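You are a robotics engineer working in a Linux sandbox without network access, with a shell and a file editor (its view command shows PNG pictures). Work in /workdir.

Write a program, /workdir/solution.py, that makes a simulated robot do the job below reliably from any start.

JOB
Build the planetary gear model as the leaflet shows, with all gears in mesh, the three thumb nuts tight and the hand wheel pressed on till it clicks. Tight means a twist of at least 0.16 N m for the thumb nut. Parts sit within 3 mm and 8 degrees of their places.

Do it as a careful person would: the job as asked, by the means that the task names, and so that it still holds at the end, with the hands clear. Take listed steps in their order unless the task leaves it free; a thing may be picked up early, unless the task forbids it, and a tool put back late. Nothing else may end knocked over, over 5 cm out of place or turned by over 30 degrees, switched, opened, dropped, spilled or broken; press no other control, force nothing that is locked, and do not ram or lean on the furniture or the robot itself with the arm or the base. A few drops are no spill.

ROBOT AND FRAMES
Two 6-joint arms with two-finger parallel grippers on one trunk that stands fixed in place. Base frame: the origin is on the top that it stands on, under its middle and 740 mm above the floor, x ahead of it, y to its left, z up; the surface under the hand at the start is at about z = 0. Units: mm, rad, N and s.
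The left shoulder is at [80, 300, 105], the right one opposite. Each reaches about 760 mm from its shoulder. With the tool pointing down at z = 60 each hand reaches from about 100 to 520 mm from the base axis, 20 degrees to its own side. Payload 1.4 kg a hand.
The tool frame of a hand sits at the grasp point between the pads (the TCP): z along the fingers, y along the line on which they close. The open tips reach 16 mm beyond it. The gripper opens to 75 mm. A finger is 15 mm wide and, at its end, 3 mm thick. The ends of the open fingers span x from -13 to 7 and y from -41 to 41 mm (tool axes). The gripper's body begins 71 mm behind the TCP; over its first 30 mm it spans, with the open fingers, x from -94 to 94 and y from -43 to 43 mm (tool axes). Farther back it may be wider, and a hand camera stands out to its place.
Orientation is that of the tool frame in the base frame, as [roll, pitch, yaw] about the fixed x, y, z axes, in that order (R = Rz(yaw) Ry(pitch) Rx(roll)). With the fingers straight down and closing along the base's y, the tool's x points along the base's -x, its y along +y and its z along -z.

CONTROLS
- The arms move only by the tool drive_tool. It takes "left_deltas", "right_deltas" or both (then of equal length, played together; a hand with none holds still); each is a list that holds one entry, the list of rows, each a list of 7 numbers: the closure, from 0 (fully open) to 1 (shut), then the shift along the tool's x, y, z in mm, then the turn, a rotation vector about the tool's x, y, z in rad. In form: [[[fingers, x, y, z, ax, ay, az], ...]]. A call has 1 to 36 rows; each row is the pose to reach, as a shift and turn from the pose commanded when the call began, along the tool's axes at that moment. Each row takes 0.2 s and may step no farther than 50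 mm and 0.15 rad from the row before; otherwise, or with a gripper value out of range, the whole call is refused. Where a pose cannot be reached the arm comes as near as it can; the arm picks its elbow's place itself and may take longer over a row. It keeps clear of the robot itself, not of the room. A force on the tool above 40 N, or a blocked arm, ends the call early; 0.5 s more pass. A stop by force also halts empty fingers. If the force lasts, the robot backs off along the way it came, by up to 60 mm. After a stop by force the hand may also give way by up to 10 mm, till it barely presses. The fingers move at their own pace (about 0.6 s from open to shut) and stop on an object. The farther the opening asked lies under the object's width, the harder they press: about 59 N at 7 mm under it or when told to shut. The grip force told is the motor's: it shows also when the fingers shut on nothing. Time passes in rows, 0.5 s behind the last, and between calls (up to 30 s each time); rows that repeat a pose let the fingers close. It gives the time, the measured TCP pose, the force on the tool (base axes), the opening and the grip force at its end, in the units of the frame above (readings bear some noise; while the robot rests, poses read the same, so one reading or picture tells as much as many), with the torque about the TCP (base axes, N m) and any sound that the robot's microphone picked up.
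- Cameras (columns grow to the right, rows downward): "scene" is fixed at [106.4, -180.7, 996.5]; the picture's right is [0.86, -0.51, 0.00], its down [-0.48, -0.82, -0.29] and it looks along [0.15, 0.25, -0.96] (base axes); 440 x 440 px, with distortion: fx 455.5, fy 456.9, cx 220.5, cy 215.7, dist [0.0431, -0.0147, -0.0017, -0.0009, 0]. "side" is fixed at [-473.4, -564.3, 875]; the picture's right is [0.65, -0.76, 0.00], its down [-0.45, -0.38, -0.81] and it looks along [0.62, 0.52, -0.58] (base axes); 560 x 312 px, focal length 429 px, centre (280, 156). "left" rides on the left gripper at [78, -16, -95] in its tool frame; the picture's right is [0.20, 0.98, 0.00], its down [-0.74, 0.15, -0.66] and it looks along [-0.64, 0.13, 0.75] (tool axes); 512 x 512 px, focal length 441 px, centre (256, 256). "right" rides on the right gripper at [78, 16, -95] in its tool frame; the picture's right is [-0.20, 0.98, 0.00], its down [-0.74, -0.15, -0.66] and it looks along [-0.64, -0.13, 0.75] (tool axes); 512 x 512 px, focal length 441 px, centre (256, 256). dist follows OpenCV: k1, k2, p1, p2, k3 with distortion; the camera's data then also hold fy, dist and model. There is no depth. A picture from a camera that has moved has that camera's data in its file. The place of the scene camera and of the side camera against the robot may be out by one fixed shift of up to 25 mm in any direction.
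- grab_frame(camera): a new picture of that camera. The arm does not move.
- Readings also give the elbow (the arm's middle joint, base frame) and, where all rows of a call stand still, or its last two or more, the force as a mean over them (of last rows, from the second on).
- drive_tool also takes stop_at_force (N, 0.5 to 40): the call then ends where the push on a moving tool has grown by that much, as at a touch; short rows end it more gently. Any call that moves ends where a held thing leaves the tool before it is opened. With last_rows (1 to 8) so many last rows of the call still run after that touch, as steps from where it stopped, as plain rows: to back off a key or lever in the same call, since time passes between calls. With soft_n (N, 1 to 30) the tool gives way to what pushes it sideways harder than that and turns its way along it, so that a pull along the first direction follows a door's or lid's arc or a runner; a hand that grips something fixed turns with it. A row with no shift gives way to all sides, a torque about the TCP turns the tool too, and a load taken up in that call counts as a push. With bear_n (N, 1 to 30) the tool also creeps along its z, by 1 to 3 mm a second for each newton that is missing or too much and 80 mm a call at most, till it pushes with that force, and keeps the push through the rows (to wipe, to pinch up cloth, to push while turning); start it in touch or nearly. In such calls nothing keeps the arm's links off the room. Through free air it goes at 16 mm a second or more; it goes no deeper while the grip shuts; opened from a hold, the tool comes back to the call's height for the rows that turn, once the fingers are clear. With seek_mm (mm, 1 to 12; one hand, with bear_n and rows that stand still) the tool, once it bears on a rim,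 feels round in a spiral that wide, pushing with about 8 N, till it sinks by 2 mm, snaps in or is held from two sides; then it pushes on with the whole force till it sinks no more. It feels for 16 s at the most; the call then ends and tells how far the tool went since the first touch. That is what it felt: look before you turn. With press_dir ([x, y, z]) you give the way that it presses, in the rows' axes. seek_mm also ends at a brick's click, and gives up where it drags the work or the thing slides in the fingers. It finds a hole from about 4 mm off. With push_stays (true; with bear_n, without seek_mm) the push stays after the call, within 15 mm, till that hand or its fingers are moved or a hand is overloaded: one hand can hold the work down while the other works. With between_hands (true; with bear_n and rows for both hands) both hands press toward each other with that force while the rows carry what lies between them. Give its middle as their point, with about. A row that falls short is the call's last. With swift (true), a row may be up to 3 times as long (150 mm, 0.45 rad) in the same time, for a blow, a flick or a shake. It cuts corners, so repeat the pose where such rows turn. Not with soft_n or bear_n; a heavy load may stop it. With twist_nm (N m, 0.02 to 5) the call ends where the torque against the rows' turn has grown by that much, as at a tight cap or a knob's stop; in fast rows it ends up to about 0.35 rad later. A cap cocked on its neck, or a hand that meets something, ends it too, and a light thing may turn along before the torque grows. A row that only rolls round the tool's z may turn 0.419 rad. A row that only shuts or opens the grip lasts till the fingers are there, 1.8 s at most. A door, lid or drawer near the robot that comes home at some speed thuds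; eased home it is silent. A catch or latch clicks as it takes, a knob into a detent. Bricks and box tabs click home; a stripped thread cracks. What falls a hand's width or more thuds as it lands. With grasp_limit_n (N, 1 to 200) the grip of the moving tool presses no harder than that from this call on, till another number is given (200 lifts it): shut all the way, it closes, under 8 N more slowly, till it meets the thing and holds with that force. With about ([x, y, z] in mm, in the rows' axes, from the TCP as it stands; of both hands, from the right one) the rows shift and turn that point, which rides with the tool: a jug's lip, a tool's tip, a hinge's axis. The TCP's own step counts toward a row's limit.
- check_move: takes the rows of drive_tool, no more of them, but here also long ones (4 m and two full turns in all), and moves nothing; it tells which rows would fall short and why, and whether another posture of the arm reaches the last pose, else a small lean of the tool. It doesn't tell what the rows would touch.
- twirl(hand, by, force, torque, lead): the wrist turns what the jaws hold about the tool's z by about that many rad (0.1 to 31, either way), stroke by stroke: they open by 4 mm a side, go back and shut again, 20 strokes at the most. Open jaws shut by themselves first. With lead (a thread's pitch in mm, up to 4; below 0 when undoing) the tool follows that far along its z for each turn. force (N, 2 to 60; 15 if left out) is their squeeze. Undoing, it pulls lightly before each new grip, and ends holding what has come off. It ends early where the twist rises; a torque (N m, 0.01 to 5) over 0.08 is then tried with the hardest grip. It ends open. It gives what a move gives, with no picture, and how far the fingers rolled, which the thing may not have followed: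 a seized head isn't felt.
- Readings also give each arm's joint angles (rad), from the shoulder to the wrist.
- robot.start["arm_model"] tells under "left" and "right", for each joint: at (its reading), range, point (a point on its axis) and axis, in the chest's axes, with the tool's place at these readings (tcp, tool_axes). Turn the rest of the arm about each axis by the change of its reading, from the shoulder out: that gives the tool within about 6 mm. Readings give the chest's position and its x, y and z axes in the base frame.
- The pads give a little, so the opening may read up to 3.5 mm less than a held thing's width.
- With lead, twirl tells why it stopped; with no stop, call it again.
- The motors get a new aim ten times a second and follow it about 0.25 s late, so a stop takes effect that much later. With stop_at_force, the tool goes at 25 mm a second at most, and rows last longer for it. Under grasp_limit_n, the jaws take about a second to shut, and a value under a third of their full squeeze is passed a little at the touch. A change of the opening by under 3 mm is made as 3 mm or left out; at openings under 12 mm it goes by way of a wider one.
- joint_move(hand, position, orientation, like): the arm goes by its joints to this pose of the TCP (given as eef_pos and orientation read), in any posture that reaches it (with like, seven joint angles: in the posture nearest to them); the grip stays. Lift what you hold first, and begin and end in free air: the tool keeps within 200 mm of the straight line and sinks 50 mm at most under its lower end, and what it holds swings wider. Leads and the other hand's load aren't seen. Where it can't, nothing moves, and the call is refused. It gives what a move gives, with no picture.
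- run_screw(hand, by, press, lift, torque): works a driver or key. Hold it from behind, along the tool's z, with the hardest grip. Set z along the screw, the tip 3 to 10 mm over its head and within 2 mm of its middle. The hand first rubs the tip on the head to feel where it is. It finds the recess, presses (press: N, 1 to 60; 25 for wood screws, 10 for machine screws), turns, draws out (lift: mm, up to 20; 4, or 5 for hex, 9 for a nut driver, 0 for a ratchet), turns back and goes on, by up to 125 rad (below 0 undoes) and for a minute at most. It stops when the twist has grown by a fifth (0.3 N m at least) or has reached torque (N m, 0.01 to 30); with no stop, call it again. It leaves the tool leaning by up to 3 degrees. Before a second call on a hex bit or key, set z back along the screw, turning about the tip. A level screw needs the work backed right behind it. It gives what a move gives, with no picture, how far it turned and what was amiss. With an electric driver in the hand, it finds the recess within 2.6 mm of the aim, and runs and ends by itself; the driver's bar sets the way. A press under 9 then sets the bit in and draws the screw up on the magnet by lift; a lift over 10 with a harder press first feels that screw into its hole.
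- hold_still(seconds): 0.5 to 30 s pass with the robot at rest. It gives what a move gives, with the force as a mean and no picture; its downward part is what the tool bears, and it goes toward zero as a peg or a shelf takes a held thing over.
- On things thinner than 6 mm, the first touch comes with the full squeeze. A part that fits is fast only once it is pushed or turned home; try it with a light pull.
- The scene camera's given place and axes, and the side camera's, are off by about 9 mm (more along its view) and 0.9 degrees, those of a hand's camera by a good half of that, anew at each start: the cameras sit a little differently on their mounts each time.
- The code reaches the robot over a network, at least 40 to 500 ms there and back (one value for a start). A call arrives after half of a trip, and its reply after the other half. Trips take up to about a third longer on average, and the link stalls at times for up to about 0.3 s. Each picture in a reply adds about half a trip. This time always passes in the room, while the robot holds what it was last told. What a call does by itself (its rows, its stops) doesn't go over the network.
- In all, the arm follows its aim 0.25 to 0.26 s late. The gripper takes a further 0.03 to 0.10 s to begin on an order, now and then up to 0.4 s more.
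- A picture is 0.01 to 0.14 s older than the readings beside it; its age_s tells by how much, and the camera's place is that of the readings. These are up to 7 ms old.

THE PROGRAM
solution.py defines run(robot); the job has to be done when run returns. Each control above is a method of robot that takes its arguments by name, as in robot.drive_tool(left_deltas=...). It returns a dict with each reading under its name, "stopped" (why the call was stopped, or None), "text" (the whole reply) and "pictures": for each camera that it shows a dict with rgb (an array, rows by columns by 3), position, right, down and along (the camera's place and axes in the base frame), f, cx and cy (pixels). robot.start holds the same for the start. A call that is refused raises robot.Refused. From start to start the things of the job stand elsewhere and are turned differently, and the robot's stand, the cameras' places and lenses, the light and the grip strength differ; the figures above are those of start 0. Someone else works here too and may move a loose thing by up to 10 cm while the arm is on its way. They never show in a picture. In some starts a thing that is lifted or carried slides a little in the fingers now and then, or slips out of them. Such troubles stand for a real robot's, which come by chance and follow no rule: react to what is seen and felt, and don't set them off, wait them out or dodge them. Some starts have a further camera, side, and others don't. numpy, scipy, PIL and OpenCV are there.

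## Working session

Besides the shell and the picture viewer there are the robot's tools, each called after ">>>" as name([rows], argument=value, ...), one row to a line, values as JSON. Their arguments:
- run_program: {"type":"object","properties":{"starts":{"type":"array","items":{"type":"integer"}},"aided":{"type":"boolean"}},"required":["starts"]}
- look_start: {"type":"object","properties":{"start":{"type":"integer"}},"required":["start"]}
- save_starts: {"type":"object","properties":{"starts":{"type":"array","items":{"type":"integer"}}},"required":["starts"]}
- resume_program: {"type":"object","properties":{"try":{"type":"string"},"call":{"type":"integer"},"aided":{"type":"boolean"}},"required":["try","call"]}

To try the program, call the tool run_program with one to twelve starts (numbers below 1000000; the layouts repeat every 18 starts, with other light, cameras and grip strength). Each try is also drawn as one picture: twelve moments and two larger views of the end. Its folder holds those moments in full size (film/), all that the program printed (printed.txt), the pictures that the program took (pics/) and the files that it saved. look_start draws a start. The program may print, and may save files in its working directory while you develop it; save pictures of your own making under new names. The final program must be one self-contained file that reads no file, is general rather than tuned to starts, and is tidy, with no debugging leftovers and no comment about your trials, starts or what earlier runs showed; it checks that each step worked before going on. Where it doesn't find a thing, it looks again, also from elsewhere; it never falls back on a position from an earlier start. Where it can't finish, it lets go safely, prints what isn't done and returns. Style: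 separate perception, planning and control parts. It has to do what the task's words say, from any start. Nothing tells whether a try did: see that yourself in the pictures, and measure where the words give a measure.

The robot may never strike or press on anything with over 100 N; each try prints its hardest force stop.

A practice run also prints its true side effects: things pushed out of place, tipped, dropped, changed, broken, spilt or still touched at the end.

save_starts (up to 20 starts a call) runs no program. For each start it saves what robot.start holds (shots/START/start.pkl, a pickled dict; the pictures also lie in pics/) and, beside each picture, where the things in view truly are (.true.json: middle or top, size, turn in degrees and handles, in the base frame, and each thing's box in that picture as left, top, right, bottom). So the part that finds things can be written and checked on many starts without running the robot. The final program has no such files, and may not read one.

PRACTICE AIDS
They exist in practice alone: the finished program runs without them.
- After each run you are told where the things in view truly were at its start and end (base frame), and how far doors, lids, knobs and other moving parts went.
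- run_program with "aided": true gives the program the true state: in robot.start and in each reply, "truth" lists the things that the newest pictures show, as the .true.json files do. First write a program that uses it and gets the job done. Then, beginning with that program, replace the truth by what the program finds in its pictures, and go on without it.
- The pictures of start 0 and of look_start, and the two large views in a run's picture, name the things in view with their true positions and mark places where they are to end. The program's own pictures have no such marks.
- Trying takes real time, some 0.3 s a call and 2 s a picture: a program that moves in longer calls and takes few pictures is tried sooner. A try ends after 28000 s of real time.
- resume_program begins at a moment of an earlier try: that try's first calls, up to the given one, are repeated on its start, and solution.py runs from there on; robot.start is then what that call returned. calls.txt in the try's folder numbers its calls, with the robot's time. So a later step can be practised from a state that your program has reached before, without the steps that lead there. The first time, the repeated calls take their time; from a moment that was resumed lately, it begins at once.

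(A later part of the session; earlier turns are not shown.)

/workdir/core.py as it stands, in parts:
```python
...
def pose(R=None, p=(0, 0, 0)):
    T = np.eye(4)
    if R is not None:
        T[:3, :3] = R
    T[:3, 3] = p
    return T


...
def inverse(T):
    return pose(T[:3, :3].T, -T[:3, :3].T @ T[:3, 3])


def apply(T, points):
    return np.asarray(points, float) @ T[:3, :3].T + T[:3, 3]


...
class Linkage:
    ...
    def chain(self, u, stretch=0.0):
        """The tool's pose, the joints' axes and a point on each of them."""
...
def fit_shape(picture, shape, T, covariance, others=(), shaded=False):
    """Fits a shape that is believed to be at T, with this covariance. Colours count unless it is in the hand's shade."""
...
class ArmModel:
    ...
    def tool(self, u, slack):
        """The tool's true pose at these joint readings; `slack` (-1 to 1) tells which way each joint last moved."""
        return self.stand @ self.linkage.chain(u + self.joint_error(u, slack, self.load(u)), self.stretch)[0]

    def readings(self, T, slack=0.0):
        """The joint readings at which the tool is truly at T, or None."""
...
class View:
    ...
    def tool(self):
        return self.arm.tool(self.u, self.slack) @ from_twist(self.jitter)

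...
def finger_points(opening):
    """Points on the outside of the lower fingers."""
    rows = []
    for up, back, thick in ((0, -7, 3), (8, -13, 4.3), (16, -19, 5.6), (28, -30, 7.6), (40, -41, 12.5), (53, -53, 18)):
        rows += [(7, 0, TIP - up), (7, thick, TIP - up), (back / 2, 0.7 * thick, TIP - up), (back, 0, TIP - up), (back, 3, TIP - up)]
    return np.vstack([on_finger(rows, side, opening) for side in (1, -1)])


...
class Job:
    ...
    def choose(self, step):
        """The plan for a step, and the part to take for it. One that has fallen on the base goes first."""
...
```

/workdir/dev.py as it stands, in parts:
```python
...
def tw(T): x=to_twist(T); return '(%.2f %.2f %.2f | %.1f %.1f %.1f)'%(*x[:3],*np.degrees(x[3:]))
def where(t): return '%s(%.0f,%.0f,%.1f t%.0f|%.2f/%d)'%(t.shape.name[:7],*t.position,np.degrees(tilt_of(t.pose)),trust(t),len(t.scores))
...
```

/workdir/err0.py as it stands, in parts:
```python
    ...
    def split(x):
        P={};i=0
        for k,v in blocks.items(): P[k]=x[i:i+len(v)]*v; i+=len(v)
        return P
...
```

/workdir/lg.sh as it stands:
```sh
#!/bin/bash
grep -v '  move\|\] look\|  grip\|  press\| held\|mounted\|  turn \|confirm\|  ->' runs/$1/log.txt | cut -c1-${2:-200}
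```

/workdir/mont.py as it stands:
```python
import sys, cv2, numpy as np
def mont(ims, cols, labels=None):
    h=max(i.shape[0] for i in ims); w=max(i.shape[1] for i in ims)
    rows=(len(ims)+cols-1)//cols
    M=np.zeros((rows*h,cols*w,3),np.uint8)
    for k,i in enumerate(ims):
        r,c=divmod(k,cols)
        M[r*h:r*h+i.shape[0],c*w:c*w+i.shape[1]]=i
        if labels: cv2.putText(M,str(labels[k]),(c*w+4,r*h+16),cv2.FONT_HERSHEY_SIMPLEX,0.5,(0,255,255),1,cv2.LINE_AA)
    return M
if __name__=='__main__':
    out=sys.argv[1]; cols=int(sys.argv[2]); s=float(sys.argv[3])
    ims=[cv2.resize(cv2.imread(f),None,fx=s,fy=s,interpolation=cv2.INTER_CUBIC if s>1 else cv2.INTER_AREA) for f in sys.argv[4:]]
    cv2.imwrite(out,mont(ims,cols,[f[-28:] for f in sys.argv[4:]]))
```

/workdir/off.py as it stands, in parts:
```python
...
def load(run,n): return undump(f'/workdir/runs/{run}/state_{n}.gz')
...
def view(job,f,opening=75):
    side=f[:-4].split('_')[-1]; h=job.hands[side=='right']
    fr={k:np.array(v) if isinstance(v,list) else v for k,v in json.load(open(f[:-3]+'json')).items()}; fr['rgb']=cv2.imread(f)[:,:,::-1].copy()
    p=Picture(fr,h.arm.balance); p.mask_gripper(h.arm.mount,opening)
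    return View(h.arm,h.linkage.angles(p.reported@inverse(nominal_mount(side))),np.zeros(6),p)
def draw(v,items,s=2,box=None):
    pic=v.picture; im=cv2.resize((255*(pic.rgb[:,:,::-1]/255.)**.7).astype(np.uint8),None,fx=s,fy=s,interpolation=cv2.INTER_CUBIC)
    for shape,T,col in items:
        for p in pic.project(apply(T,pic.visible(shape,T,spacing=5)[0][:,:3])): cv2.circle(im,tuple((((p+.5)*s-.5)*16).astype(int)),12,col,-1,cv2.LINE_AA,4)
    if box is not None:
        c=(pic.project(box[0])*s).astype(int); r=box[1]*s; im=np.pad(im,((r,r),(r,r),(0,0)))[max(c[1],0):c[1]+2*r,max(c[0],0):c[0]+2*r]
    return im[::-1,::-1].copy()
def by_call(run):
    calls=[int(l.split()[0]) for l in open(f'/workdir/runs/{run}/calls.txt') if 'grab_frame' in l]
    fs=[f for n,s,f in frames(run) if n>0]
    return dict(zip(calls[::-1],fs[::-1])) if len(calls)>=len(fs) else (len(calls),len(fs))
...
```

```bash
cd /workdir && ./lg.sh 039_start86 220 | tail -90
```

```text
[625] !! drive_tool None ['right hand out of reach, approached as far as the arm can']
[644] !! drive_tool None ['left hand out of reach, approached as far as the arm can']
[707] ##### recovered bridge(423,107,19.8 t0|8.98/36) hand wh(433,-385,5.6 t0|5.04/17) planet (300,327,5.1 t13|2.99/10) ring ge(428,243,6.2 t0|7.32/27) sleeve(402,-265,6.0 t0|4.87/26) sleeve(399,-205,5.9 t0|5.13/26) slee
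[707] ===== planet gear on post 3  t=1108 cpu=142 real=1366 mem=313
[707] take left planet (300,327,5.1 t13|2.99/10) cost 9.6 RELAY [180.   2.   0.] tilt 0.40
[714] !! drive_tool stopped in row 4 (left hand): the force on the tool passed its limit at 50 N (the readings are from after the stop); the commanded pose is now the measured one []
[714] TROUBLE ('the left hand was stopped: stopped in row 4 (left hand): the force on the tool passed its limit at 50 N (the readings are from after the stop); the commanded pose is now the measured one',) <- build advan
planet gear on post 3: the left hand was stopped: stopped in row 4 (left hand): the force on the tool passed its limit at 50 N (the readings are from after the stop); the commanded pose is now the measured one
[714] ##### recover planet gear on post 3 None t=1120 cpu=143 real=1375 mem=313
[722]  ONPIN planet gear None 0.17 seen 0.85
[724]  ONPIN planet gear None 0.14 seen 0.85
[726]  ONPIN planet gear None 0.11 seen 0.80
[726] search (None, (0.0, 0.8, -0.8)) ['planet gear']
[844] !! drive_tool None ['right hand out of reach, approached as far as the arm can']
[847] !! drive_tool None ['left hand out of reach, approached as far as the arm can']
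[877] ##### recovered bridge(423,107,19.8 t0|11.85/48) hand wh(433,-385,5.6 t0|5.80/20) planet (299,327,5.6 t13|2.00/7) planet (348,-75,63.3 t53|0.34/4) ring ge(428,243,6.2 t0|8.47/31) sleeve(402,-265,6.0 t0|5.57/30) sle
[877] ===== planet gear on post 3  t=1383 cpu=176 real=1594 mem=313
[877] take right planet (348,-75,63.3 t53|0.34/4) cost 16.0 RELAY [ 180.   -179.9     5.63] tilt 0.10
[886] !! drive_tool None ['right hand out of reach, approached as far as the arm can']
[886] TROUBLE ('the fingers have not closed on the planet gear', array([351.49, -72.33,  65.98])) <- build advance bring take close_on
planet gear on post 3: the fingers have not closed on the planet gear
[886] ##### recover planet gear on post 3 [351.49 -72.33  65.98] t=1397 cpu=177 real=1617 mem=313
[893]  ONPIN planet gear None 0.14 seen 0.83
[895]  ONPIN planet gear None 0.14 seen 0.84
[897]  ONPIN planet gear None 0.11 seen 0.84
[897] search (array([351.49, -72.33,  65.98]), (0.0, 0.8, -0.8)) ['planet gear']
[907] ##### recovered bridge(423,107,19.8 t0|12.52/51) hand wh(433,-385,5.6 t0|5.80/20) planet (299,327,5.6 t13|2.00/7) planet (355,-55,33.9 t0|0.85/4) ring ge(428,243,6.2 t0|8.47/31) sleeve(402,-265,6.0 t0|5.57/30) slee
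[907] ===== planet gear on post 3  t=1426 cpu=181 real=1642 mem=313
[907] take right planet (355,-55,33.9 t0|0.85/4) cost 2.2  tilt 0.01
[909] TROUBLE ('the planet gear is not where it was seen', array([355.19, -54.82,  33.94])) <- build advance bring take
planet gear on post 3: the planet gear is not where it was seen
[909] ##### recover planet gear on post 3 [355.19 -54.82  33.94] t=1431 cpu=181 real=1646 mem=313
[916]  ONPIN planet gear None 0.17 seen 0.83
[918]  ONPIN planet gear None 0.13 seen 0.83
[920]  ONPIN planet gear None 0.13 seen 0.81
[920] search (array([355.19, -54.82,  33.94]), (0.0, 0.8, -0.8)) ['planet gear']
[1113] ##### recovered bridge(423,108,19.8 t0|19.26/80) hand wh(433,-385,5.6 t0|6.30/22) planet (299,328,5.7 t13|2.92/10) planet (350,-76,61.4 t53|0.36/4) ring ge(428,244,6.3 t0|9.04/33) sleeve(403,-265,6.0 t0|5.90/32) s
[1113] ===== planet gear on post 3  t=1739 cpu=234 real=1922 mem=313
[1113] take left planet (299,328,5.7 t13|2.92/10) cost 9.3 RELAY [186.   2.   0.] tilt 0.39
[1120] !! drive_tool stopped in row 5 (left hand): the force on the tool passed its limit at 42 N (the readings are from after the stop); the commanded pose is now the measured one []
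[1120] TROUBLE ('the left hand was stopped: stopped in row 5 (left hand): the force on the tool passed its limit at 42 N (the readings are from after the stop); the commanded pose is now the measured one',) <- build adva
planet gear on post 3: the left hand was stopped: stopped in row 5 (left hand): the force on the tool passed its limit at 42 N (the readings are from after the stop); the commanded pose is now the measured one
[1120] ##### recover planet gear on post 3 None t=1752 cpu=234 real=1932 mem=313
[1128] search (None, (0.0, 0.8, -0.8)) []
[1128] ##### recovered bridge(423,108,19.8 t0|19.48/81) hand wh(433,-385,5.6 t0|6.30/22) planet (350,-76,61.4 t53|0.32/5) ring ge(428,244,6.3 t0|9.04/33) sleeve(403,-265,6.0 t0|5.90/32) sleeve(399,-205,6.0 t0|9.62/47) sl
[1128] ===== planet gear on post 3  t=1763 cpu=234 real=1941 mem=313
[1128] take left planet (350,-76,61.4 t53|0.32/5) cost 22.1 RELAY [182.47 182.    10.52] tilt 0.40
[1133] TROUBLE ('the planet gear is not where it was seen', array([344.36, -75.97,  56.96])) <- build advance bring take
planet gear on post 3: the planet gear is not where it was seen
[1133] ##### recover planet gear on post 3 [344.36 -75.97  56.96] t=1771 cpu=235 real=1948 mem=313
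[1141]  ONPIN planet gear None 0.14 seen 0.83
[1143]  ONPIN planet gear None 0.13 seen 0.83
[1145]  ONPIN planet gear None 0.12 seen 0.82
[1145] search (array([344.36, -75.97,  56.96]), (0.0, 0.8, -0.8)) ['planet gear']
[1378] !! drive_tool None ['right hand out of reach, approached as far as the arm can']
[1391] !! drive_tool None ['left hand out of reach, approached as far as the arm can']
[1394] !! drive_tool None ['right hand out of reach, approached as far as the arm can']
[1512] !! drive_tool None ['right hand out of reach, approached as far as the arm can']
[1524] !! drive_tool None ['left hand out of reach, approached as far as the arm can']
[1554] ##### recovered bridge(424,109,19.7 t0|32.25/135) hand wh(434,-384,5.6 t0|8.01/28) planet (301,329,5.6 t13|2.93/10) ring ge(429,245,6.3 t0|11.45/42) sleeve(404,-264,6.0 t0|8.12/45) sleeve(400,-204,5.8 t0|14.74/73)
[1554] ===== planet gear on post 3  t=2451 cpu=330 real=2502 mem=313
[1554] take left planet (301,329,5.6 t13|2.93/10) cost 9.5 RELAY [186.   2.   0.] tilt 0.40
[1560] !! drive_tool stopped in row 5 (left hand): the force on the tool passed its limit at 46 N (the readings are from after the stop); the commanded pose is now the measured one []
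[1560] TROUBLE ('the left hand was stopped: stopped in row 5 (left hand): the force on the tool passed its limit at 46 N (the readings are from after the stop); the commanded pose is now the measured one',) <- build adva
planet gear on post 3: the left hand was stopped: stopped in row 5 (left hand): the force on the tool passed its limit at 46 N (the readings are from after the stop); the commanded pose is now the measured one
[1560] ##### recover planet gear on post 3 None t=2461 cpu=331 real=2510 mem=313
[1568]  ONPIN planet gear None 0.14 seen 0.86
[1570]  ONPIN planet gear None 0.13 seen 0.83
[1572]  ONPIN planet gear None 0.17 seen 0.82
[1572] search (None, (0.0, 0.8, -0.8)) ['planet gear']
[1726] !! drive_tool None ['right hand out of reach, approached as far as the arm can']
[1729] !! drive_tool None ['left hand out of reach, approached as far as the arm can']
[1792] !! drive_tool None ['right hand out of reach, approached as far as the arm can']
[1795] !! drive_tool None ['left hand out of reach, approached as far as the arm can']
[1864] ##### recovered bridge(425,109,19.7 t0|38.64/162) hand wh(435,-384,5.6 t0|9.33/33) planet (301,329,5.7 t13|2.98/10) ring ge(429,245,6.3 t0|13.84/51) sleeve(404,-264,6.0 t0|9.68/54) sleeve(401,-204,5.8 t0|18.06/89)
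[1864] ===== planet gear on post 3  t=2956 cpu=396 real=2929 mem=313
[1864] take left planet (301,329,5.7 t13|2.98/10) cost 9.6 RELAY [186.   2.   0.] tilt 0.40
[1871] !! drive_tool stopped in row 4 (left hand): the force on the tool passed its limit at 49 N (the readings are from after the stop); the commanded pose is now the measured one []
[1871] TROUBLE ('the left hand was stopped: stopped in row 4 (left hand): the force on the tool passed its limit at 49 N (the readings are from after the stop); the commanded pose is now the measured one',) <- build adva
planet gear on post 3: the left hand was stopped: stopped in row 4 (left hand): the force on the tool passed its limit at 49 N (the readings are from after the stop); the commanded pose is now the measured one
[1871] TROUBLE ('the planet gear on post 3 has gone wrong too often',) <- build
[1871] STOPPED Trouble('the planet gear on post 3 has gone wrong too often')
Traceback (most recent call last):
  File "/workdir/exp.py", line 33, in run
    job.build()
    ~~~~~~~~~^^
  File "/workdir/core.py", line 2555, in build
    raise Trouble(f"the {step.name} has gone wrong too often")
core.Trouble: the planet gear on post 3 has gone wrong too often
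[1875] END t=2975 cpu=397 real=2943 mem=313
```

```bash
cd /workdir && ls runs/039_start86 | head -50; ls runs/039_start86/film; sed -n '/^\[36[6-9]\]/,/^\[378\]/p' runs/039_start86/log.txt | cut -c1-260 | head -40; grep -n 'base (' runs/039_start86/log.txt | head -2 | cut -c1-900
```

```text
calls.txt
film
film.png
log.txt
ov
pics
printed.txt
solution.py
state_1113.gz
state_1120.gz
state_1128.gz
state_1133.gz
state_116.gz
state_135.gz
state_154.gz
state_1554.gz
state_1560.gz
state_177.gz
state_1864.gz
state_1875.gz
state_196.gz
state_215.gz
state_242.gz
state_262.gz
state_292.gz
state_327.gz
state_329.gz
state_339.gz
state_366.gz
state_378.gz
state_391.gz
state_398.gz
state_707.gz
state_714.gz
state_877.gz
state_886.gz
state_907.gz
state_909.gz
00_0s.png
01_50s.png
02_150s.png
03_239s.png
04_468s.png
05_719s.png
06_993s.png
07_1230s.png
08_1687s.png
09_2075s.png
10_2685s.png
11_2975s.png
[366] look left jit (0.24 0.30 0.42 | -0.0 0.1 -0.0) BASE 0.51 
[366]  ONPIN planet gear z 7.73 (seat 8) 0.64 seen 0.85
[366]  mounted sun gear 0.63 seen 0.84 (0.25 0.01 -0.17 | 0.0 0.1 -0.7) z 7.83 yaw 0.5
[366]  mounted planet gear 0.79 seen 0.56 (0.10 0.38 -0.04 | -0.1 -0.0 0.0) z 7.96 yaw 14.9
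[366] ===== planet gear on post 2 placed z 7.73 t=546 cpu=76 real=909 mem=313
[366] ===== planet gear on post 3  t=546 cpu=76 real=909 mem=313
[366] take left planet (304,323,5.8 t15|1.82/6) cost 10.4 RELAY [180.   2.   0.] tilt 0.44
[368] look left jit (0.00 -0.01 -0.00 | 0.0 0.0 -0.0) BASE -1.00 plan:0.72
[369]   move [-0.4 -0.5  0.3] F [ 0.4 -0.8  0.5]
[370] look left jit (0.22 -0.05 0.06 | 0.0 0.0 0.0) BASE -1.00 plan:0.63
[371]   grip 50.0  F[ 0.  -0.4  2.6] T[ 0.09 -0.04 -0.03] w50.0
[372]   move [ 2.4 -1.   1.8] F [-0.7 -3.9  6. ]
[373]   move [ 0.1 -1.6  1.3] F [-4.6 -4.  10.7]
[374]   move [ 1.1 -1.1 -0.3] F [-4.1 -4.8 10.4]
[375]   move [ 8.2 -1.8  5. ] F [-7.6 -9.6 16.4]
[376]   move [ 7.8 -1.   3.5] F [-5.  -7.5 22. ]
[377]   grip 0.0  F[-12.  -22.8  26.1] T[ 3.07 -1.87  0.65] w30.4
[378] !! drive_tool stopped in row 1 (left hand): the force on the tool passed its limit at 40 N (the readings are from after the stop); the commanded pose is now the measured one []
4:[116] base (319.02 -51.89 25.20 | -0.0 0.1 -1.7) bench [ -1.34 410.48  91.8 ] 3.0 lacking [] bearing(341,-209,13.9 t0|1.30/7) bearing(348,-328,14.1 t0|1.81/10) bearing(345,-268,14.1 t0|1.34/8) bridge(423,107,19.9 t0|1.44/6) hand wh(433,-385,5.6 t0|2.68/9) planet (304,323,5.8 t15|1.55/5) planet (300,222,6.0 t0|1.87/6) planet (355,131,5.8 t0|1.89/8) ring ge(428,243,6.1 t0|1.70/6) sleeve(403,-265,6.1 t0|1.91/10) sleeve(399,-205,6.0 t0|1.72/9) sleeve(406,-325,6.2 t0|1.90/10) spacer(283,-212,6.1 t0|1.72/7) spacer(290,-332,6.3 t0|1.91/7) spacer(287,-272,6.3 t0|2.22/9) spacer(294,-391,6.3 t0|1.73/6) sun gea(134,161,-0.0 t0|0.60/5) thumb n(459,-202,5.6 t0|1.17/7) thumb n(462,-262,5.7 t0|1.62/10) thumb n(466,-321,5.7 t0|1.41/9)
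16:[127]  held 0.58 seen 0.60 (0.56 -0.65 -0.18 | 0.9 0.8 0.0) part in base (1.43 1.86 67.52 | 0.3 1.0 45.1)
```

```bash
cd /workdir && cat > o10.py <<'E'
from off import *
from mont import mont
ims=[]
for run,st,ns,shape in (('039_start86',366,(368,370),PLANET),('039_start86',391,(393,395),PLANET)):
    fr=by_call(run); job=load(run,st); step=job.steps[0]
    class CM:
        def check_move(s,**k): return {'text':''}
    for h in job.hands: h.robot=CM()
    plan,t=job.choose(step); tool=t.pose@plan.grasp; print(where(t),'tips',apply(tool,finger_points(50)[[0,3,30,33]]).round(1),'up',t.pose[:3,2],'x',tool[:3,0],'y',tool[:3,1],'z',tool[:3,2])
    room=job.scene.room; print('bench',tw(room.bench),room.doubt,'gap',room.gap(apply(tool,OPEN_HAND)))
    u=plan.hand.arm.readings(tool); print(plan.hand.linkage.chain(u)[2].round(0),u)
    for n in ns:
        v=view(job,fr[n]); f=fit_shape(v.picture,shape,inverse(v.camera)@t.pose,np.diag([2,2,2,.05,.05,.1])**2,shaded=True); print(n,f.score)
        ims.append(draw(v,[(shape,f.pose,(0,255,0))],1))
cv2.imwrite('view/a.png',mont(ims,2,['']*len(ims)))
E
python3 o10.py
```

```text
planet (304,323,5.8 t15|1.82/6) tips [[282.  337.3   7.8]
 [289.8 347.6  13.2]
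 [318.9 304.8  16.7]
 [326.7 315.1  22.1]] up [-0.    0.26  0.96] x [-0.56 -0.74 -0.38] y [-0.74  0.65 -0.18] z [ 0.38  0.19 -0.91]
bench (317.68 358.60 117.00 | 0.0 0.0 0.0) 3.0 gap 9.335341276348089
[[ 60. 300. 105.]
 [ 80. 303. 105.]
 [  1. 292. 357.]
 [233. 324. 263.]
 [260. 327. 194.]
 [260. 327. 194.]] [ 0.13 -1.88  2.26 -0.75  0.11  0.76]
368 0.7167517090063383
370 0.6304051464374801
planet (299,328,5.2 t13|1.19/4) tips [[273.9 331.5   7.5]
 [277.7 343.9  12.8]
 [321.2 315.7  10.9]
 [325.  328.1  16.3]] up [0.   0.22 0.98] x [-0.27 -0.89 -0.38] y [-0.95  0.32 -0.07] z [ 0.18  0.34 -0.92]
bench (317.68 358.60 117.00 | 0.0 0.0 0.0) 3.0 gap 6.56442366267396
[[ 60. 300. 105.]
 [ 80. 301. 105.]
 [ 34. 299. 365.]
 [266. 309. 268.]
 [278. 310. 195.]
 [278. 310. 195.]] [ 0.04 -1.75  2.14 -0.56  0.32  1.22]
393 0.7315189305107156
395 0.6954859229736761
```

View /workdir/view/a.png

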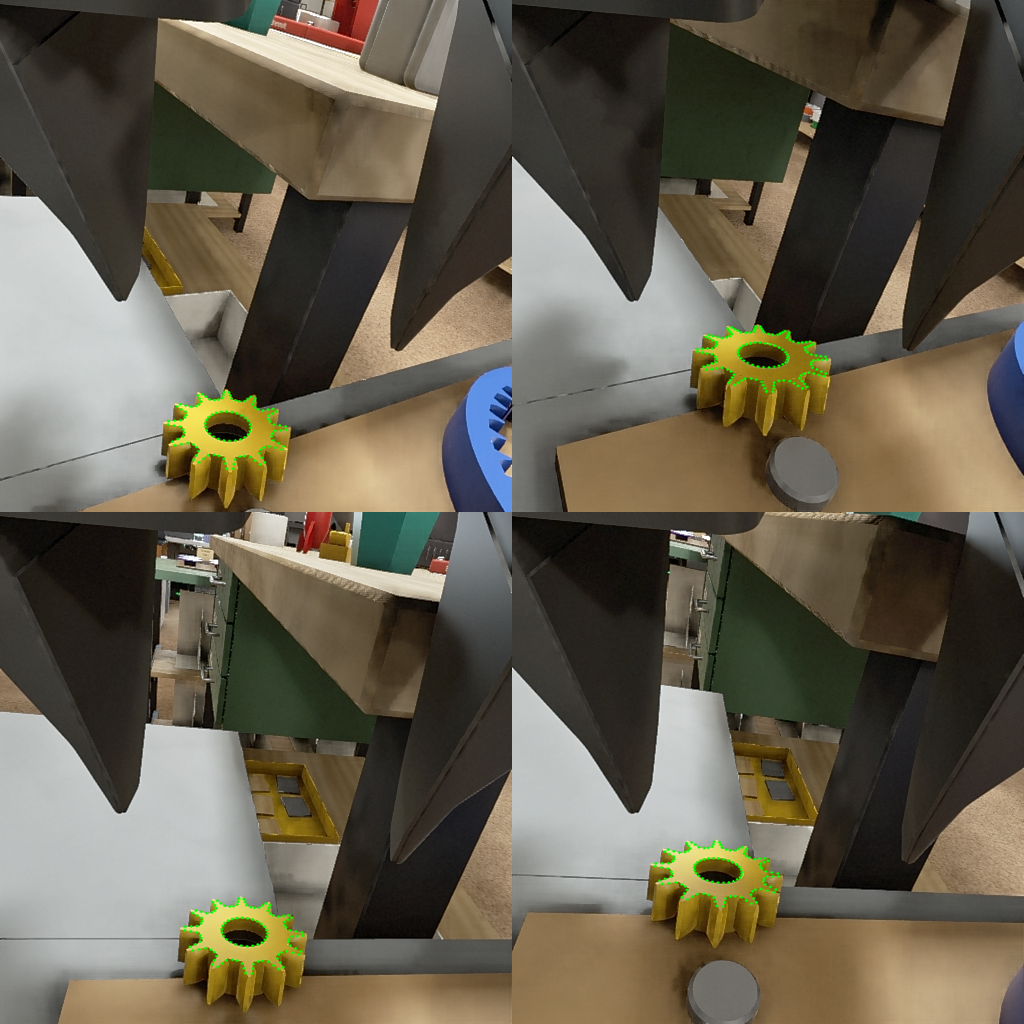

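View /workdir/runs/039_start86/film/04_468s.png

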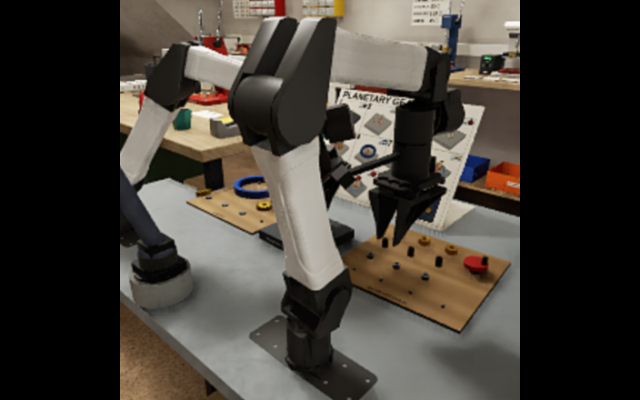

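```bash
cd /workdir && ./lg.sh 039_start73 250 | sed -n '/sleeve on post 1/,$p' | grep -v 'out of reach, app\|^sleeve on' | cut -c1-330 | head -90
```

```text
[501] ===== sleeve on post 1  t=800 cpu=91 real=1208 mem=313
[501] take right sleeve(393,-229,6.2 t0|2.60/19) cost 3.3  tilt 0.20
[527]  ONPIN sleeve z 14.34 (seat 15) 0.54 seen 0.43
[527] ===== sleeve on post 1 placed z 14.34 t=844 cpu=93 real=1281 mem=313
[527] ===== sleeve on post 2  t=844 cpu=93 real=1281 mem=313
[527] take right sleeve(393,-169,6.0 t0|3.53/22) cost 3.1  tilt 0.20
[547]  ONPIN sleeve z 14.67 (seat 15) 0.56 seen 0.55
[547] ===== sleeve on post 2 placed z 14.67 t=876 cpu=95 real=1344 mem=313
[547] ===== sleeve on post 3  t=876 cpu=95 real=1344 mem=313
[547] take right sleeve(393,-109,5.9 t0|3.53/18) cost 2.8  tilt 0.00
[565] TROUBLE ('the right hand cannot reach a pose',) <- build advance bring mount align settle move aim
[565] ##### recover sleeve on post 3 None t=901 cpu=96 real=1366 mem=313
[570] set_down [ 185.78 -178.19    0.21] 0.9517575556389013
[572] TROUBLE ('the sleeve has slipped from the fingers', array([ 194.47, -188.1 ,   56.43])) <- build recover set_down travel follow note
[572] ##### recover sleeve on post 3 [ 194.47 -188.1    56.43] t=914 cpu=96 real=1380 mem=313
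[576] search (array([ 194.47, -188.1 ,   56.43]), (0.0, 0.8, -0.8)) ['sleeve']
[593] ##### recovered bridge(414,203,20.3 t0|4.35/17) hand wh(421,-392,-0.1 t0|1.73/5) sleeve(228,-225,-0.2 t0|0.30/5) spacer(494,56,26.1 t46|0.04/10) thumb n(452,-109,5.6 t0|4.22/23) thumb n(452,-169,5.7 t0|3.21/22) thumb n(452,-228,5.9 t0|3.24/22)
[593] ===== sleeve on post 3  t=946 cpu=101 real=1408 mem=313
[601] take right sleeve(228,-225,-0.2 t0|0.30/5) cost 2.4  tilt 0.00
[614] TROUBLE ('the sleeve has slipped from the fingers', array([303.14, -29.14, 116.91])) <- build advance bring mount travel follow note
[614] ##### recover sleeve on post 3 [303.14 -29.14 116.91] t=968 cpu=102 real=1424 mem=313
[621]  ONPIN sleeve None 0.13 seen 0.54
[623]  ONPIN sleeve None 0.17 seen 0.52
[625]  ONPIN sleeve None 0.07 seen 0.56
[625] search (array([303.14, -29.14, 116.91]), (0.0, 0.8, -0.8)) ['sleeve']
[1079] !! drive_tool stopped in row 6 (right hand): the arm was blocked; the commanded pose is now the measured one []
[1079] TEXT drive_tool ['the right forearm leant on something, up to 30 N', 'stops so far: 1'] ['stopped', 'text', 'time', "right joints allow a turn about the tool's z of", 'the right forearm leant on something, up to 30 N', 'stops so far', 'stopped
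[1079] ##### recover sleeve on post 3 None t=1789 cpu=217 real=2121 mem=313
[1086]  ONPIN sleeve None 0.13 seen 0.50
[1088]  ONPIN sleeve None 0.17 seen 0.51
[1090]  ONPIN sleeve None 0.08 seen 0.52
[1090] search (None, (0.0,)) ['sleeve']
[1256] ##### recovered bridge(414,203,20.0 t0|16.23/61) hand wh(422,-391,-0.2 t0|6.42/19) sleeve(73,-225,8.8 t82|0.04/2) thumb n(452,-109,5.7 t0|11.75/76) thumb n(452,-168,5.8 t0|9.55/70) thumb n(452,-228,6.0 t0|7.43/53)
[1256] ===== sleeve on post 3  t=2100 cpu=258 real=2366 mem=313
[1278] TROUBLE ('no sleeve is within reach',) <- build advance bring choose
[1278] ##### recover sleeve on post 3 None t=2100 cpu=258 real=2372 mem=313
[1284]  ONPIN sleeve None 0.12 seen 0.50
[1286]  ONPIN sleeve None 0.22 seen 0.53
[1288]  ONPIN sleeve None 0.08 seen 0.53
[1288] search (None, (0.0,)) ['sleeve']
[1488] ##### recovered bridge(414,203,20.0 t0|19.03/71) hand wh(422,-391,-0.2 t0|8.14/24) sleeve(73,-225,8.8 t82|0.04/2) thumb n(452,-109,5.7 t0|14.24/94) thumb n(452,-168,5.8 t0|11.78/87) thumb n(452,-228,6.0 t0|9.61/70)
[1488] ===== sleeve on post 3  t=2472 cpu=307 real=2683 mem=313
[1510] TROUBLE ('no sleeve is within reach',) <- build advance bring choose
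[1510] ##### recover sleeve on post 3 None t=2472 cpu=307 real=2689 mem=313
[1516]  ONPIN sleeve None 0.14 seen 0.51
[1518]  ONPIN sleeve None 0.16 seen 0.51
[1520]  ONPIN sleeve None 0.07 seen 0.56
[1520] search (None, (0.0,)) ['sleeve']
[1688] ##### recovered bridge(414,203,20.0 t0|22.09/82) hand wh(422,-391,-0.2 t0|9.95/29) thumb n(452,-109,5.7 t0|16.07/108) thumb n(452,-168,5.8 t0|13.65/102) thumb n(452,-228,6.0 t0|11.43/83)
[1688] ===== sleeve on post 3  t=2796 cpu=353 real=2958 mem=313
[1688] TROUBLE ('no sleeve is to be seen',) <- build advance bring choose
[1688] ##### recover sleeve on post 3 None t=2796 cpu=353 real=2958 mem=313
[1694]  ONPIN sleeve None 0.11 seen 0.51
[1696]  ONPIN sleeve None 0.13 seen 0.52
[1698]  ONPIN sleeve None 0.09 seen 0.55
[1698] search (None, (0.0, 0.8, -0.8)) ['sleeve']
[2161] ##### recovered bridge(414,203,20.0 t0|28.72/107) hand wh(422,-391,-0.3 t0|15.07/45) sleeve(63,-316,7.5 t25|0.02/1) sleeve(238,237,7.6 t65|0.03/4) thumb n(453,-108,5.7 t0|21.01/143) thumb n(452,-168,5.9 t0|18.36/137) thumb n(452,-228,6.0 t0|15
[2161] ===== sleeve on post 3  t=3656 cpu=467 real=3688 mem=313
[2161] take left sleeve(238,237,7.6 t65|0.03/4) cost 8.7 RELAY [192.   2.   0.] tilt 0.54
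[2163] TROUBLE ('the sleeve is not where it was seen', array([237.78, 236.92,   7.57])) <- build advance bring take
[2163] ##### recover sleeve on post 3 [237.78 236.92   7.57] t=3661 cpu=468 real=3692 mem=313
[2167] search (array([237.78, 236.92,   7.57]), (0.0,)) ['sleeve']
[2358] ##### recovered bridge(414,203,20.0 t0|33.11/123) hand wh(422,-391,-0.3 t0|16.56/49) sleeve(63,-316,7.5 t25|0.02/1) sleeve(73,-225,9.1 t82|0.01/2) thumb n(453,-108,5.7 t0|22.90/159) thumb n(452,-168,5.9 t0|19.95/149) thumb n(452,-228,6.0 t0|16
[2358] ===== sleeve on post 3  t=3976 cpu=511 real=3984 mem=313
[2426] TROUBLE ('no sleeve is within reach',) <- build advance bring choose
[2426] TROUBLE ('the sleeve on post 3 has gone wrong too often',) <- build
[2426] STOPPED Trouble('the sleeve on post 3 has gone wrong too often')
Traceback (most recent call last):
  File "/workdir/exp.py", line 33, in run
    job.build()
    ~~~~~~~~~^^
  File "/workdir/core.py", line 2555, in build
    raise Trouble(f"the {step.name} has gone wrong too often")
core.Trouble: the sleeve on post 3 has gone wrong too often
[2429] END t=4002 cpu=511 real=4006 mem=313
```

```bash
cd /workdir && sed -n '/^\[547\] ===== sleeve on post 3/,/^\[625\] search/p' runs/039_start73/log.txt | cut -c1-220
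```

```text
[547] ===== sleeve on post 3  t=876 cpu=95 real=1344 mem=313
[547] take right sleeve(393,-109,5.9 t0|3.53/18) cost 2.8  tilt 0.00
[549] look right jit (0.19 -0.14 0.72 | -0.1 0.4 -0.4) BASE -1.00 thum:0.69 spac:0.58 slee:0.78
[550]   move [ 0.3 -0.3  1.2] F [ 0.2 -0.3  0.7]
[551] look right jit (0.53 -0.53 -0.04 | 0.0 0.0 -0.0) BASE -1.00 slee:0.53
[552]   grip 23.0  F[ 0.7 -0.2  0.6] T[0.01 0.03 0.01] w23.1
[553]   move [-0.5 -0.4  0.6] F [-0.2  0.6  0.2]
[554]   move [-0.2  0.3  0.9] F [-0.1  0.1  1.1]
[555]   move [ 0.9  1.  -0.8] F [1.2 0.8 0.9]
[556]   grip 0.0  F[0.5 0.2 0.1] T[-0.02  0.01 -0.01] w11.5
[557]   move [-0.6  0.2 -2. ] F [-0.2 -1.  -0.7] (64.57 -146.81 18.48 | -0.3 0.1 -3.5)
[559] look right jit (-0.04 -0.05 0.09 | 0.0 0.0 0.0) BASE 0.64 
[559]  held 0.27 seen 0.43 (0.00 0.00 0.00 | 0.0 0.0 0.0) part in base (-17.14 -31.59 67.14 | -0.5 0.4 44.5)
[560]   move [-0.  -0.2 -1. ] F [2.6 1.9 0.9] (-17.96 -31.28 59.05 | 0.2 -0.3 44.8)
[561]   move [-0.1 -0.5  1.6] F [-0.4 -0.1  1.3] (-18.12 -31.60 55.56 | 0.1 -0.2 45.0)
[562]   move [0.6 0.7 0.2] F [ 0.3 -0.5  0.5] (-17.47 -30.78 54.69 | -0.2 0.3 45.2)
[563]   move [-0.8 -0.3 -2.2] F [ 0.9  1.6 -0.1] (-18.74 -31.38 51.98 | -0.1 0.2 45.3)
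[564]   move [-0.2  1.2  2.5] F [-0.3  0.5  0.6] (-18.33 -29.96 55.84 | 0.3 0.0 45.1)
[565] look right jit (-0.18 -0.07 0.02 | -0.0 0.0 -0.0) BASE 0.61 
[565]  held 0.40 seen 0.83 (0.00 0.00 0.00 | 0.0 0.0 0.0) part in base (-19.10 -28.93 54.00 | 35.4 2.7 43.8)
[565] TROUBLE ('the right hand cannot reach a pose',) <- build advance bring mount align settle move aim
sleeve on post 3: the right hand cannot reach a pose
[565] ##### recover sleeve on post 3 None t=901 cpu=96 real=1366 mem=313
[568]   move [ 0.9  1.5 -0.6] F [-1.1 -1.1 -1.3] (-18.28 -27.40 68.04 | 35.7 2.3 43.9)
[570] look right jit (0.11 0.34 0.05 | -0.0 0.0 -0.0) BASE 0.50 
[570] set_down [ 185.78 -178.19    0.21] 0.9517575556389013
[572] !! drive_tool stopped in row 20 (right hand): the held thing left the tool; the commanded pose is now the measured one []
[572] TEXT drive_tool ['stopped in row 20 (right hand): the held thing left the tool; the commanded pose is now the measured one'] ['stopped', 'text', 'time', "right joints allow a turn about the tool's z of", 'stopped i
[572] TROUBLE ('the sleeve has slipped from the fingers', array([ 194.47, -188.1 ,   56.43])) <- build recover set_down travel follow note
sleeve on post 3: the sleeve has slipped from the fingers
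[572] ##### recover sleeve on post 3 [ 194.47 -188.1    56.43] t=914 cpu=96 real=1380 mem=313
[575]   grip 75.0  F[-0.9 -0.3 -0.8] T[0.05 0.04 0.03] w74.5
[576]   grip 75.0  F[-0.7  0.3 -0.4] T[-0.01  0.02  0.02] w74.9
[576] search (array([ 194.47, -188.1 ,   56.43]), (0.0, 0.8, -0.8)) ['sleeve']
[579] look right jit (0.00 0.00 0.00 | 0.0 0.0 0.0) BASE -1.00 
[579] confirm sleeve(230,-225,-3.4 t1|0.05/1) sleeve(338,-107,5.2 t52|0.03/1)
[581] look right jit (-0.00 0.06 -0.02 | -0.0 0.0 -0.0) BASE -1.00 slee:0.59 slee:0.30
[583] look right jit (0.01 0.31 -0.16 | -0.0 -0.0 -0.2) BASE -1.00 thum:0.60 hand:0.69 slee:0.55
[585] look right jit (-0.75 -0.09 -0.47 | 0.0 -0.1 0.0) BASE -1.00 slee:0.53
[587] look right jit (-0.17 -0.16 0.18 | -0.1 0.1 -0.0) BASE 0.52 spac:0.49 slee:0.15
[589] look right jit (0.22 0.24 0.26 | -0.0 0.1 -0.1) BASE -1.00 thum:0.63 thum:0.60 slee:0.13
[591] look right jit (-0.34 0.11 -0.37 | 0.0 -0.1 -0.1) BASE -1.00 thum:0.61 slee:0.11
[591]   -> sleeve(228,-225,-0.2 t0|0.22/4)
[593] look right jit (-0.09 -0.13 0.07 | 0.0 0.0 -0.1) BASE -1.00 thum:0.66 thum:0.58 slee:0.58
[593] ##### recovered bridge(414,203,20.3 t0|4.35/17) hand wh(421,-392,-0.1 t0|1.73/5) sleeve(228,-225,-0.2 t0|0.30/5) spacer(494,56,26.1 t46|0.04/10) thumb n(452,-109,5.6 t0|4.22/23) thumb n(452,-169,5.7 t0|3.21/22) thu
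[593] ===== sleeve on post 3  t=946 cpu=101 real=1408 mem=313
[601] take right sleeve(228,-225,-0.2 t0|0.30/5) cost 2.4  tilt 0.00
[604] look right jit (-0.00 -0.01 -0.00 | -0.0 0.0 0.0) BASE -1.00 slee:0.53
[605]   move [0.3 0.  0.1] F [-0.9 -0.2  0.9]
[606] look right jit (-0.04 0.15 0.04 | -0.0 -0.0 0.0) BASE -1.00 slee:0.44
[607]   grip 23.0  F[-1.3 -0.4 -0.5] T[ 0.01  0.02 -0.01] w22.8
[608]   move [0.7 0.6 1.4] F [-0.2 -0.4  0.2]
[609]   move [ 0.2 -0.2  0.5] F [0.6 0.6 0.9]
[610]   move [-0.9  0.3 -0.1] F [ 0.8 -0.5  0.3]
[611]   grip 0.0  F[1.2 0.1 2.3] T[ 0.01 -0.01 -0.03] w11.9
[612]   move [ 1.1  0.5 -2.6] F [-0.2  0.5 -0.5] (-106.48 -248.95 12.58 | -0.1 -0.1 -3.9)
[614] !! drive_tool stopped in row 13 (right hand): the held thing left the tool; the commanded pose is now the measured one []
[614] TROUBLE ('the sleeve has slipped from the fingers', array([303.14, -29.14, 116.91])) <- build advance bring mount travel follow note
sleeve on post 3: the sleeve has slipped from the fingers
[614] ##### recover sleeve on post 3 [303.14 -29.14 116.91] t=968 cpu=102 real=1424 mem=313
[617]   grip 75.0  F[-0.3  0.1  0.2] T[-0.01 -0.01  0.02] w74.5
[618]   grip 75.0  F[-1.8 -0.6  0.2] T[ 0.   -0.01  0.  ] w74.9
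[621] look left jit (0.27 -0.84 -0.10 | 0.1 -0.0 0.1) BASE 0.56 thum:0.76 thum:0.65
[621]  ONPIN sleeve None 0.13 seen 0.54
[623] look left jit (0.23 -0.04 -0.15 | -0.0 0.0 -0.0) BASE 0.57 spac:0.41
[623]  ONPIN sleeve None 0.17 seen 0.52
[625] look left jit (-0.13 -0.70 0.50 | 0.1 0.0 0.0) BASE 0.58 
[625]  ONPIN sleeve None 0.07 seen 0.56
[625] search (array([303.14, -29.14, 116.91]), (0.0, 0.8, -0.8)) ['sleeve']
```

```bash
cd /workdir && ls runs/039_start73/ov | sed -n '/^05[3-9]/p;/^06[0-2]/p' | tr '\n' ' '; python3 - <<'E'
import cv2,glob
from mont import mont
fs=[glob.glob('/workdir/runs/039_start73/ov/%04d_*'%n)[0] for n in (539,551,559,565,570,606)]
ims=[cv2.resize(cv2.imread(f)[250:850,200:800],(512,512)) for f in fs]
cv2.imwrite('/workdir/view/a.png',mont(ims,3,[f[-13:] for f in fs]))
E
```

```text
0531_look.jpg 0538_held.jpg 0543_held.jpg 0547_look.jpg 0547_on_sle.jpg 0549_look.jpg 0551_look.jpg 0559_held.jpg 0565_held.jpg 0579_look.jpg 0581_look.jpg 0583_look.jpg 0585_look.jpg 0587_look.jpg 0589_look.jpg 0591_look.jpg 0593_look.jpg 0604_look.jpg 0606_look.jpg 0621_look.jpg 0621_on_sle.jpg 0623_look.jpg 0623_on_sle.jpg 0625_look.jpg 0625_on_sle.jpg 0628_look.jpg Traceback (most recent call last):
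  File "<stdin>", line 3, in <module>
IndexError: list index out of range
```

View /workdir/view/a.png

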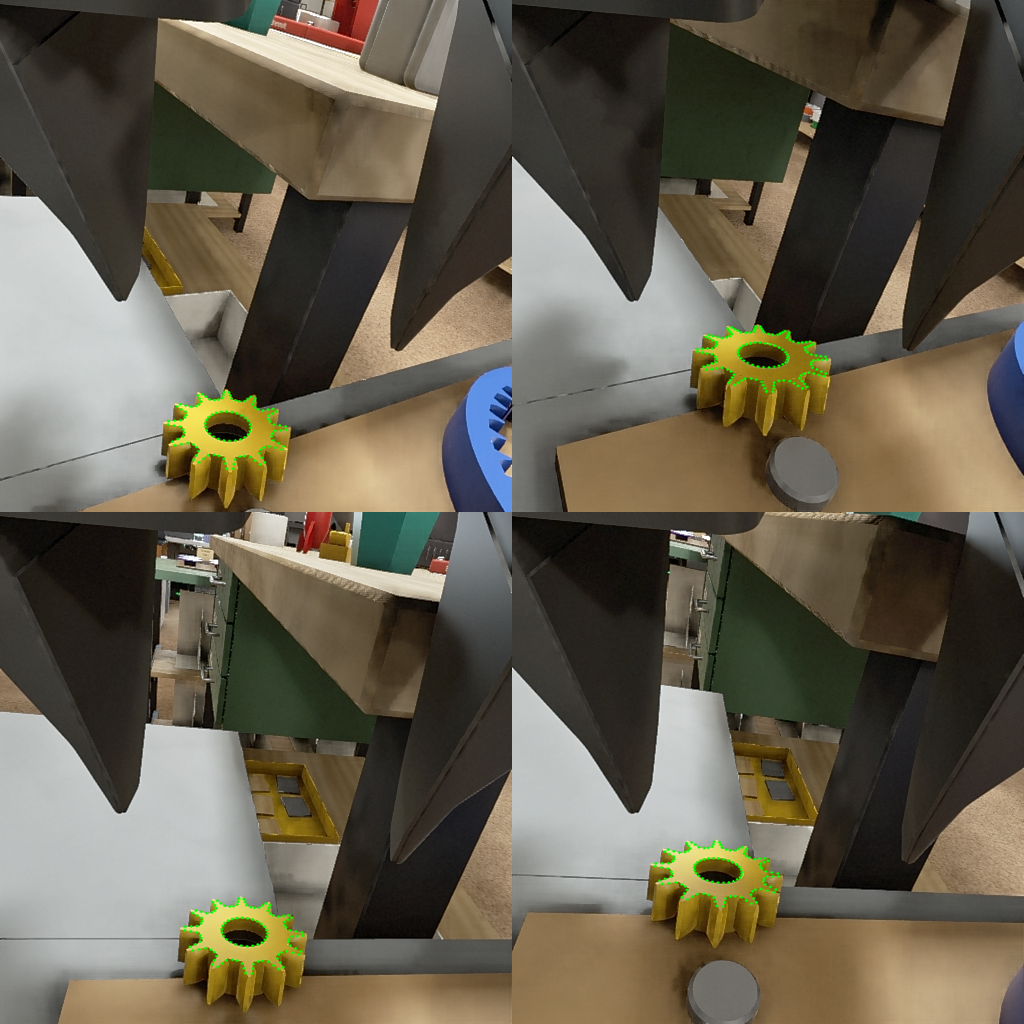

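```bash
cd /workdir && cat > o10.py <<'E'
from off import *
from mont import mont
run='039_start73'; fr=by_call(run); ims=[]
ns=[538,543,559,565,570,606]
for n in ns:
    im=cv2.imread(fr[n])[::-1,::-1]; im=(255*(im/255.)**.6).astype(np.uint8)
    ims.append(cv2.resize(im[180:400,130:350],(512,512),interpolation=cv2.INTER_CUBIC))
cv2.imwrite('view/a.png',mont(ims,3,[str(n) for n in ns]))
E
python3 o10.py
```

```text
(no output)
```

View /workdir/view/a.png

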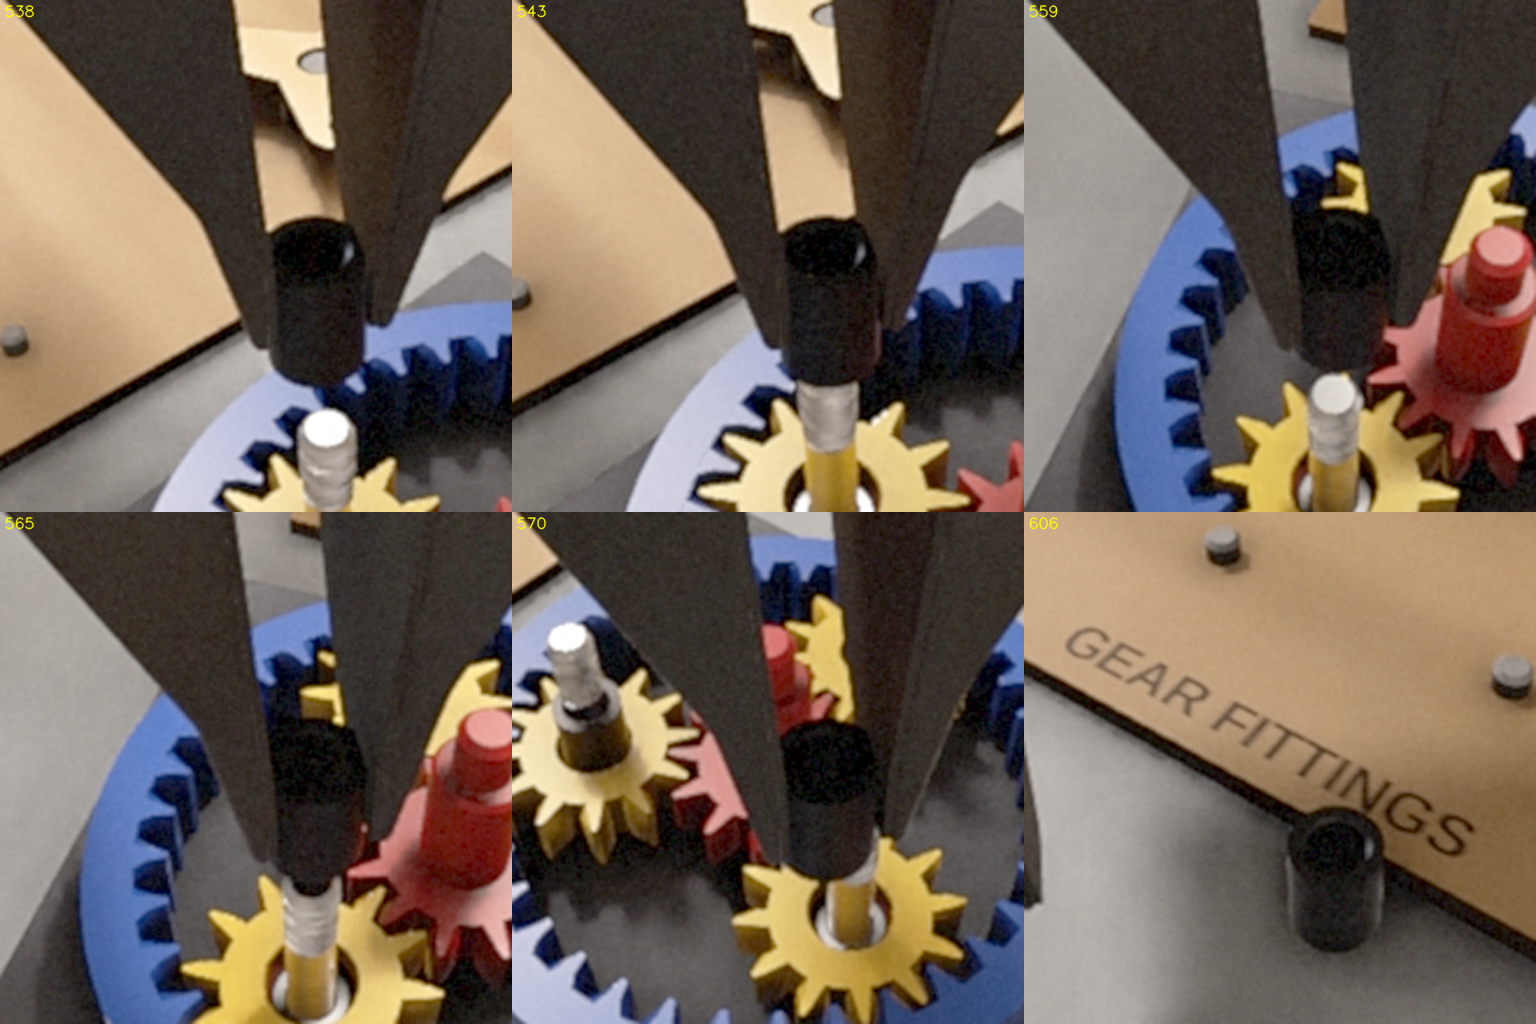

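```bash
cd /workdir && for r in runs/03[3-9]_start*; do [ -f $r/log.txt ] && awk -v r=$r '/\] take/{p=$4} /held/{ if ($0 ~ /\(-?0.00 -?0.00 -?0.00 \| -?0.0 -?0.0 -?0.0\)/) print r,p,$0}' $r/log.txt; done | cut -c6-190; echo; for r in runs/039_start*; do awk -v r=$r '/\] take/{split($4,a,"("); p=a[1]} / held [0-9]/{print p,$3}' $r/log.txt; done | python3 -c "
import sys,collections,numpy as np
d=collections.defaultdict(list)
for l in sys.stdin:
    a,b=l.split(); d[a].append(float(b))
for k,v in d.items(): print(k,len(v),np.percentile(v,[0,5,25,50,100]).round(2))"
```

```text
035_start55 sleeve(393,-109,6.1 [207]  held 0.59 seen 0.60 (0.00 0.00 0.00 | 0.0 0.0 0.0) part in base (36.72 5.27 63.19 | -2.7 5.9 -29.5)
036_start69 sleeve(354,-52,6.1 [421]  held 0.51 seen 0.42 (0.00 0.00 0.00 | 0.0 0.0 0.0) part in base (-18.40 -30.77 74.31 | -0.5 0.2 29.4)
036_start69 thumb [695]  held 0.68 seen 0.68 (0.00 0.00 0.00 | 0.0 0.0 0.0) part in base (-17.33 -28.99 52.62 | -0.2 -0.7 15.0)
039_start73 ring [482]  held 0.66 seen 0.41 (0.00 0.00 0.00 | 0.0 0.0 0.0) part in base (0.85 0.26 23.58 | -0.2 -0.1 -70.6)
039_start73 sleeve(393,-109,5.9 [559]  held 0.27 seen 0.43 (0.00 0.00 0.00 | 0.0 0.0 0.0) part in base (-17.14 -31.59 67.14 | -0.5 0.4 44.5)
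039_start73 sleeve(393,-109,5.9 [565]  held 0.40 seen 0.83 (0.00 0.00 0.00 | 0.0 0.0 0.0) part in base (-19.10 -28.93 54.00 | 35.4 2.7 43.8)
039_start78 sleeve(373,-122,12.1 [681]  held 0.71 seen 0.56 (0.00 0.00 0.00 | 0.0 0.0 0.0) part in base (-123.20 -216.93 12.68 | -2.1 -173.9 27.9)
039_start80 sun [424]  held 0.48 seen 0.68 (0.00 0.00 0.00 | 0.0 0.0 0.0) part in base (-0.82 -1.74 69.02 | 0.2 -0.4 -61.0)
039_start81 sleeve(392,-4,6.0 [527]  held 0.42 seen 0.42 (0.00 0.00 0.00 | 0.0 0.0 0.0) part in base (34.43 0.29 69.71 | 6.1 1.2 89.9)

spacer 115 [0.42 0.45 0.52 0.58 0.75]
bearing 66 [0.41 0.45 0.58 0.62 0.81]
sun 23 [0.42 0.44 0.49 0.54 0.63]
planet 119 [0.42 0.46 0.5  0.55 0.64]
ring 33 [0.59 0.6  0.65 0.66 0.7 ]
sleeve 63 [0.25 0.32 0.38 0.45 0.71]
bridge 21 [0.7  0.7  0.71 0.72 0.75]
thumb 55 [0.48 0.53 0.62 0.67 0.75]
hand 19 [0.66 0.7  0.76 0.81 0.88]
```

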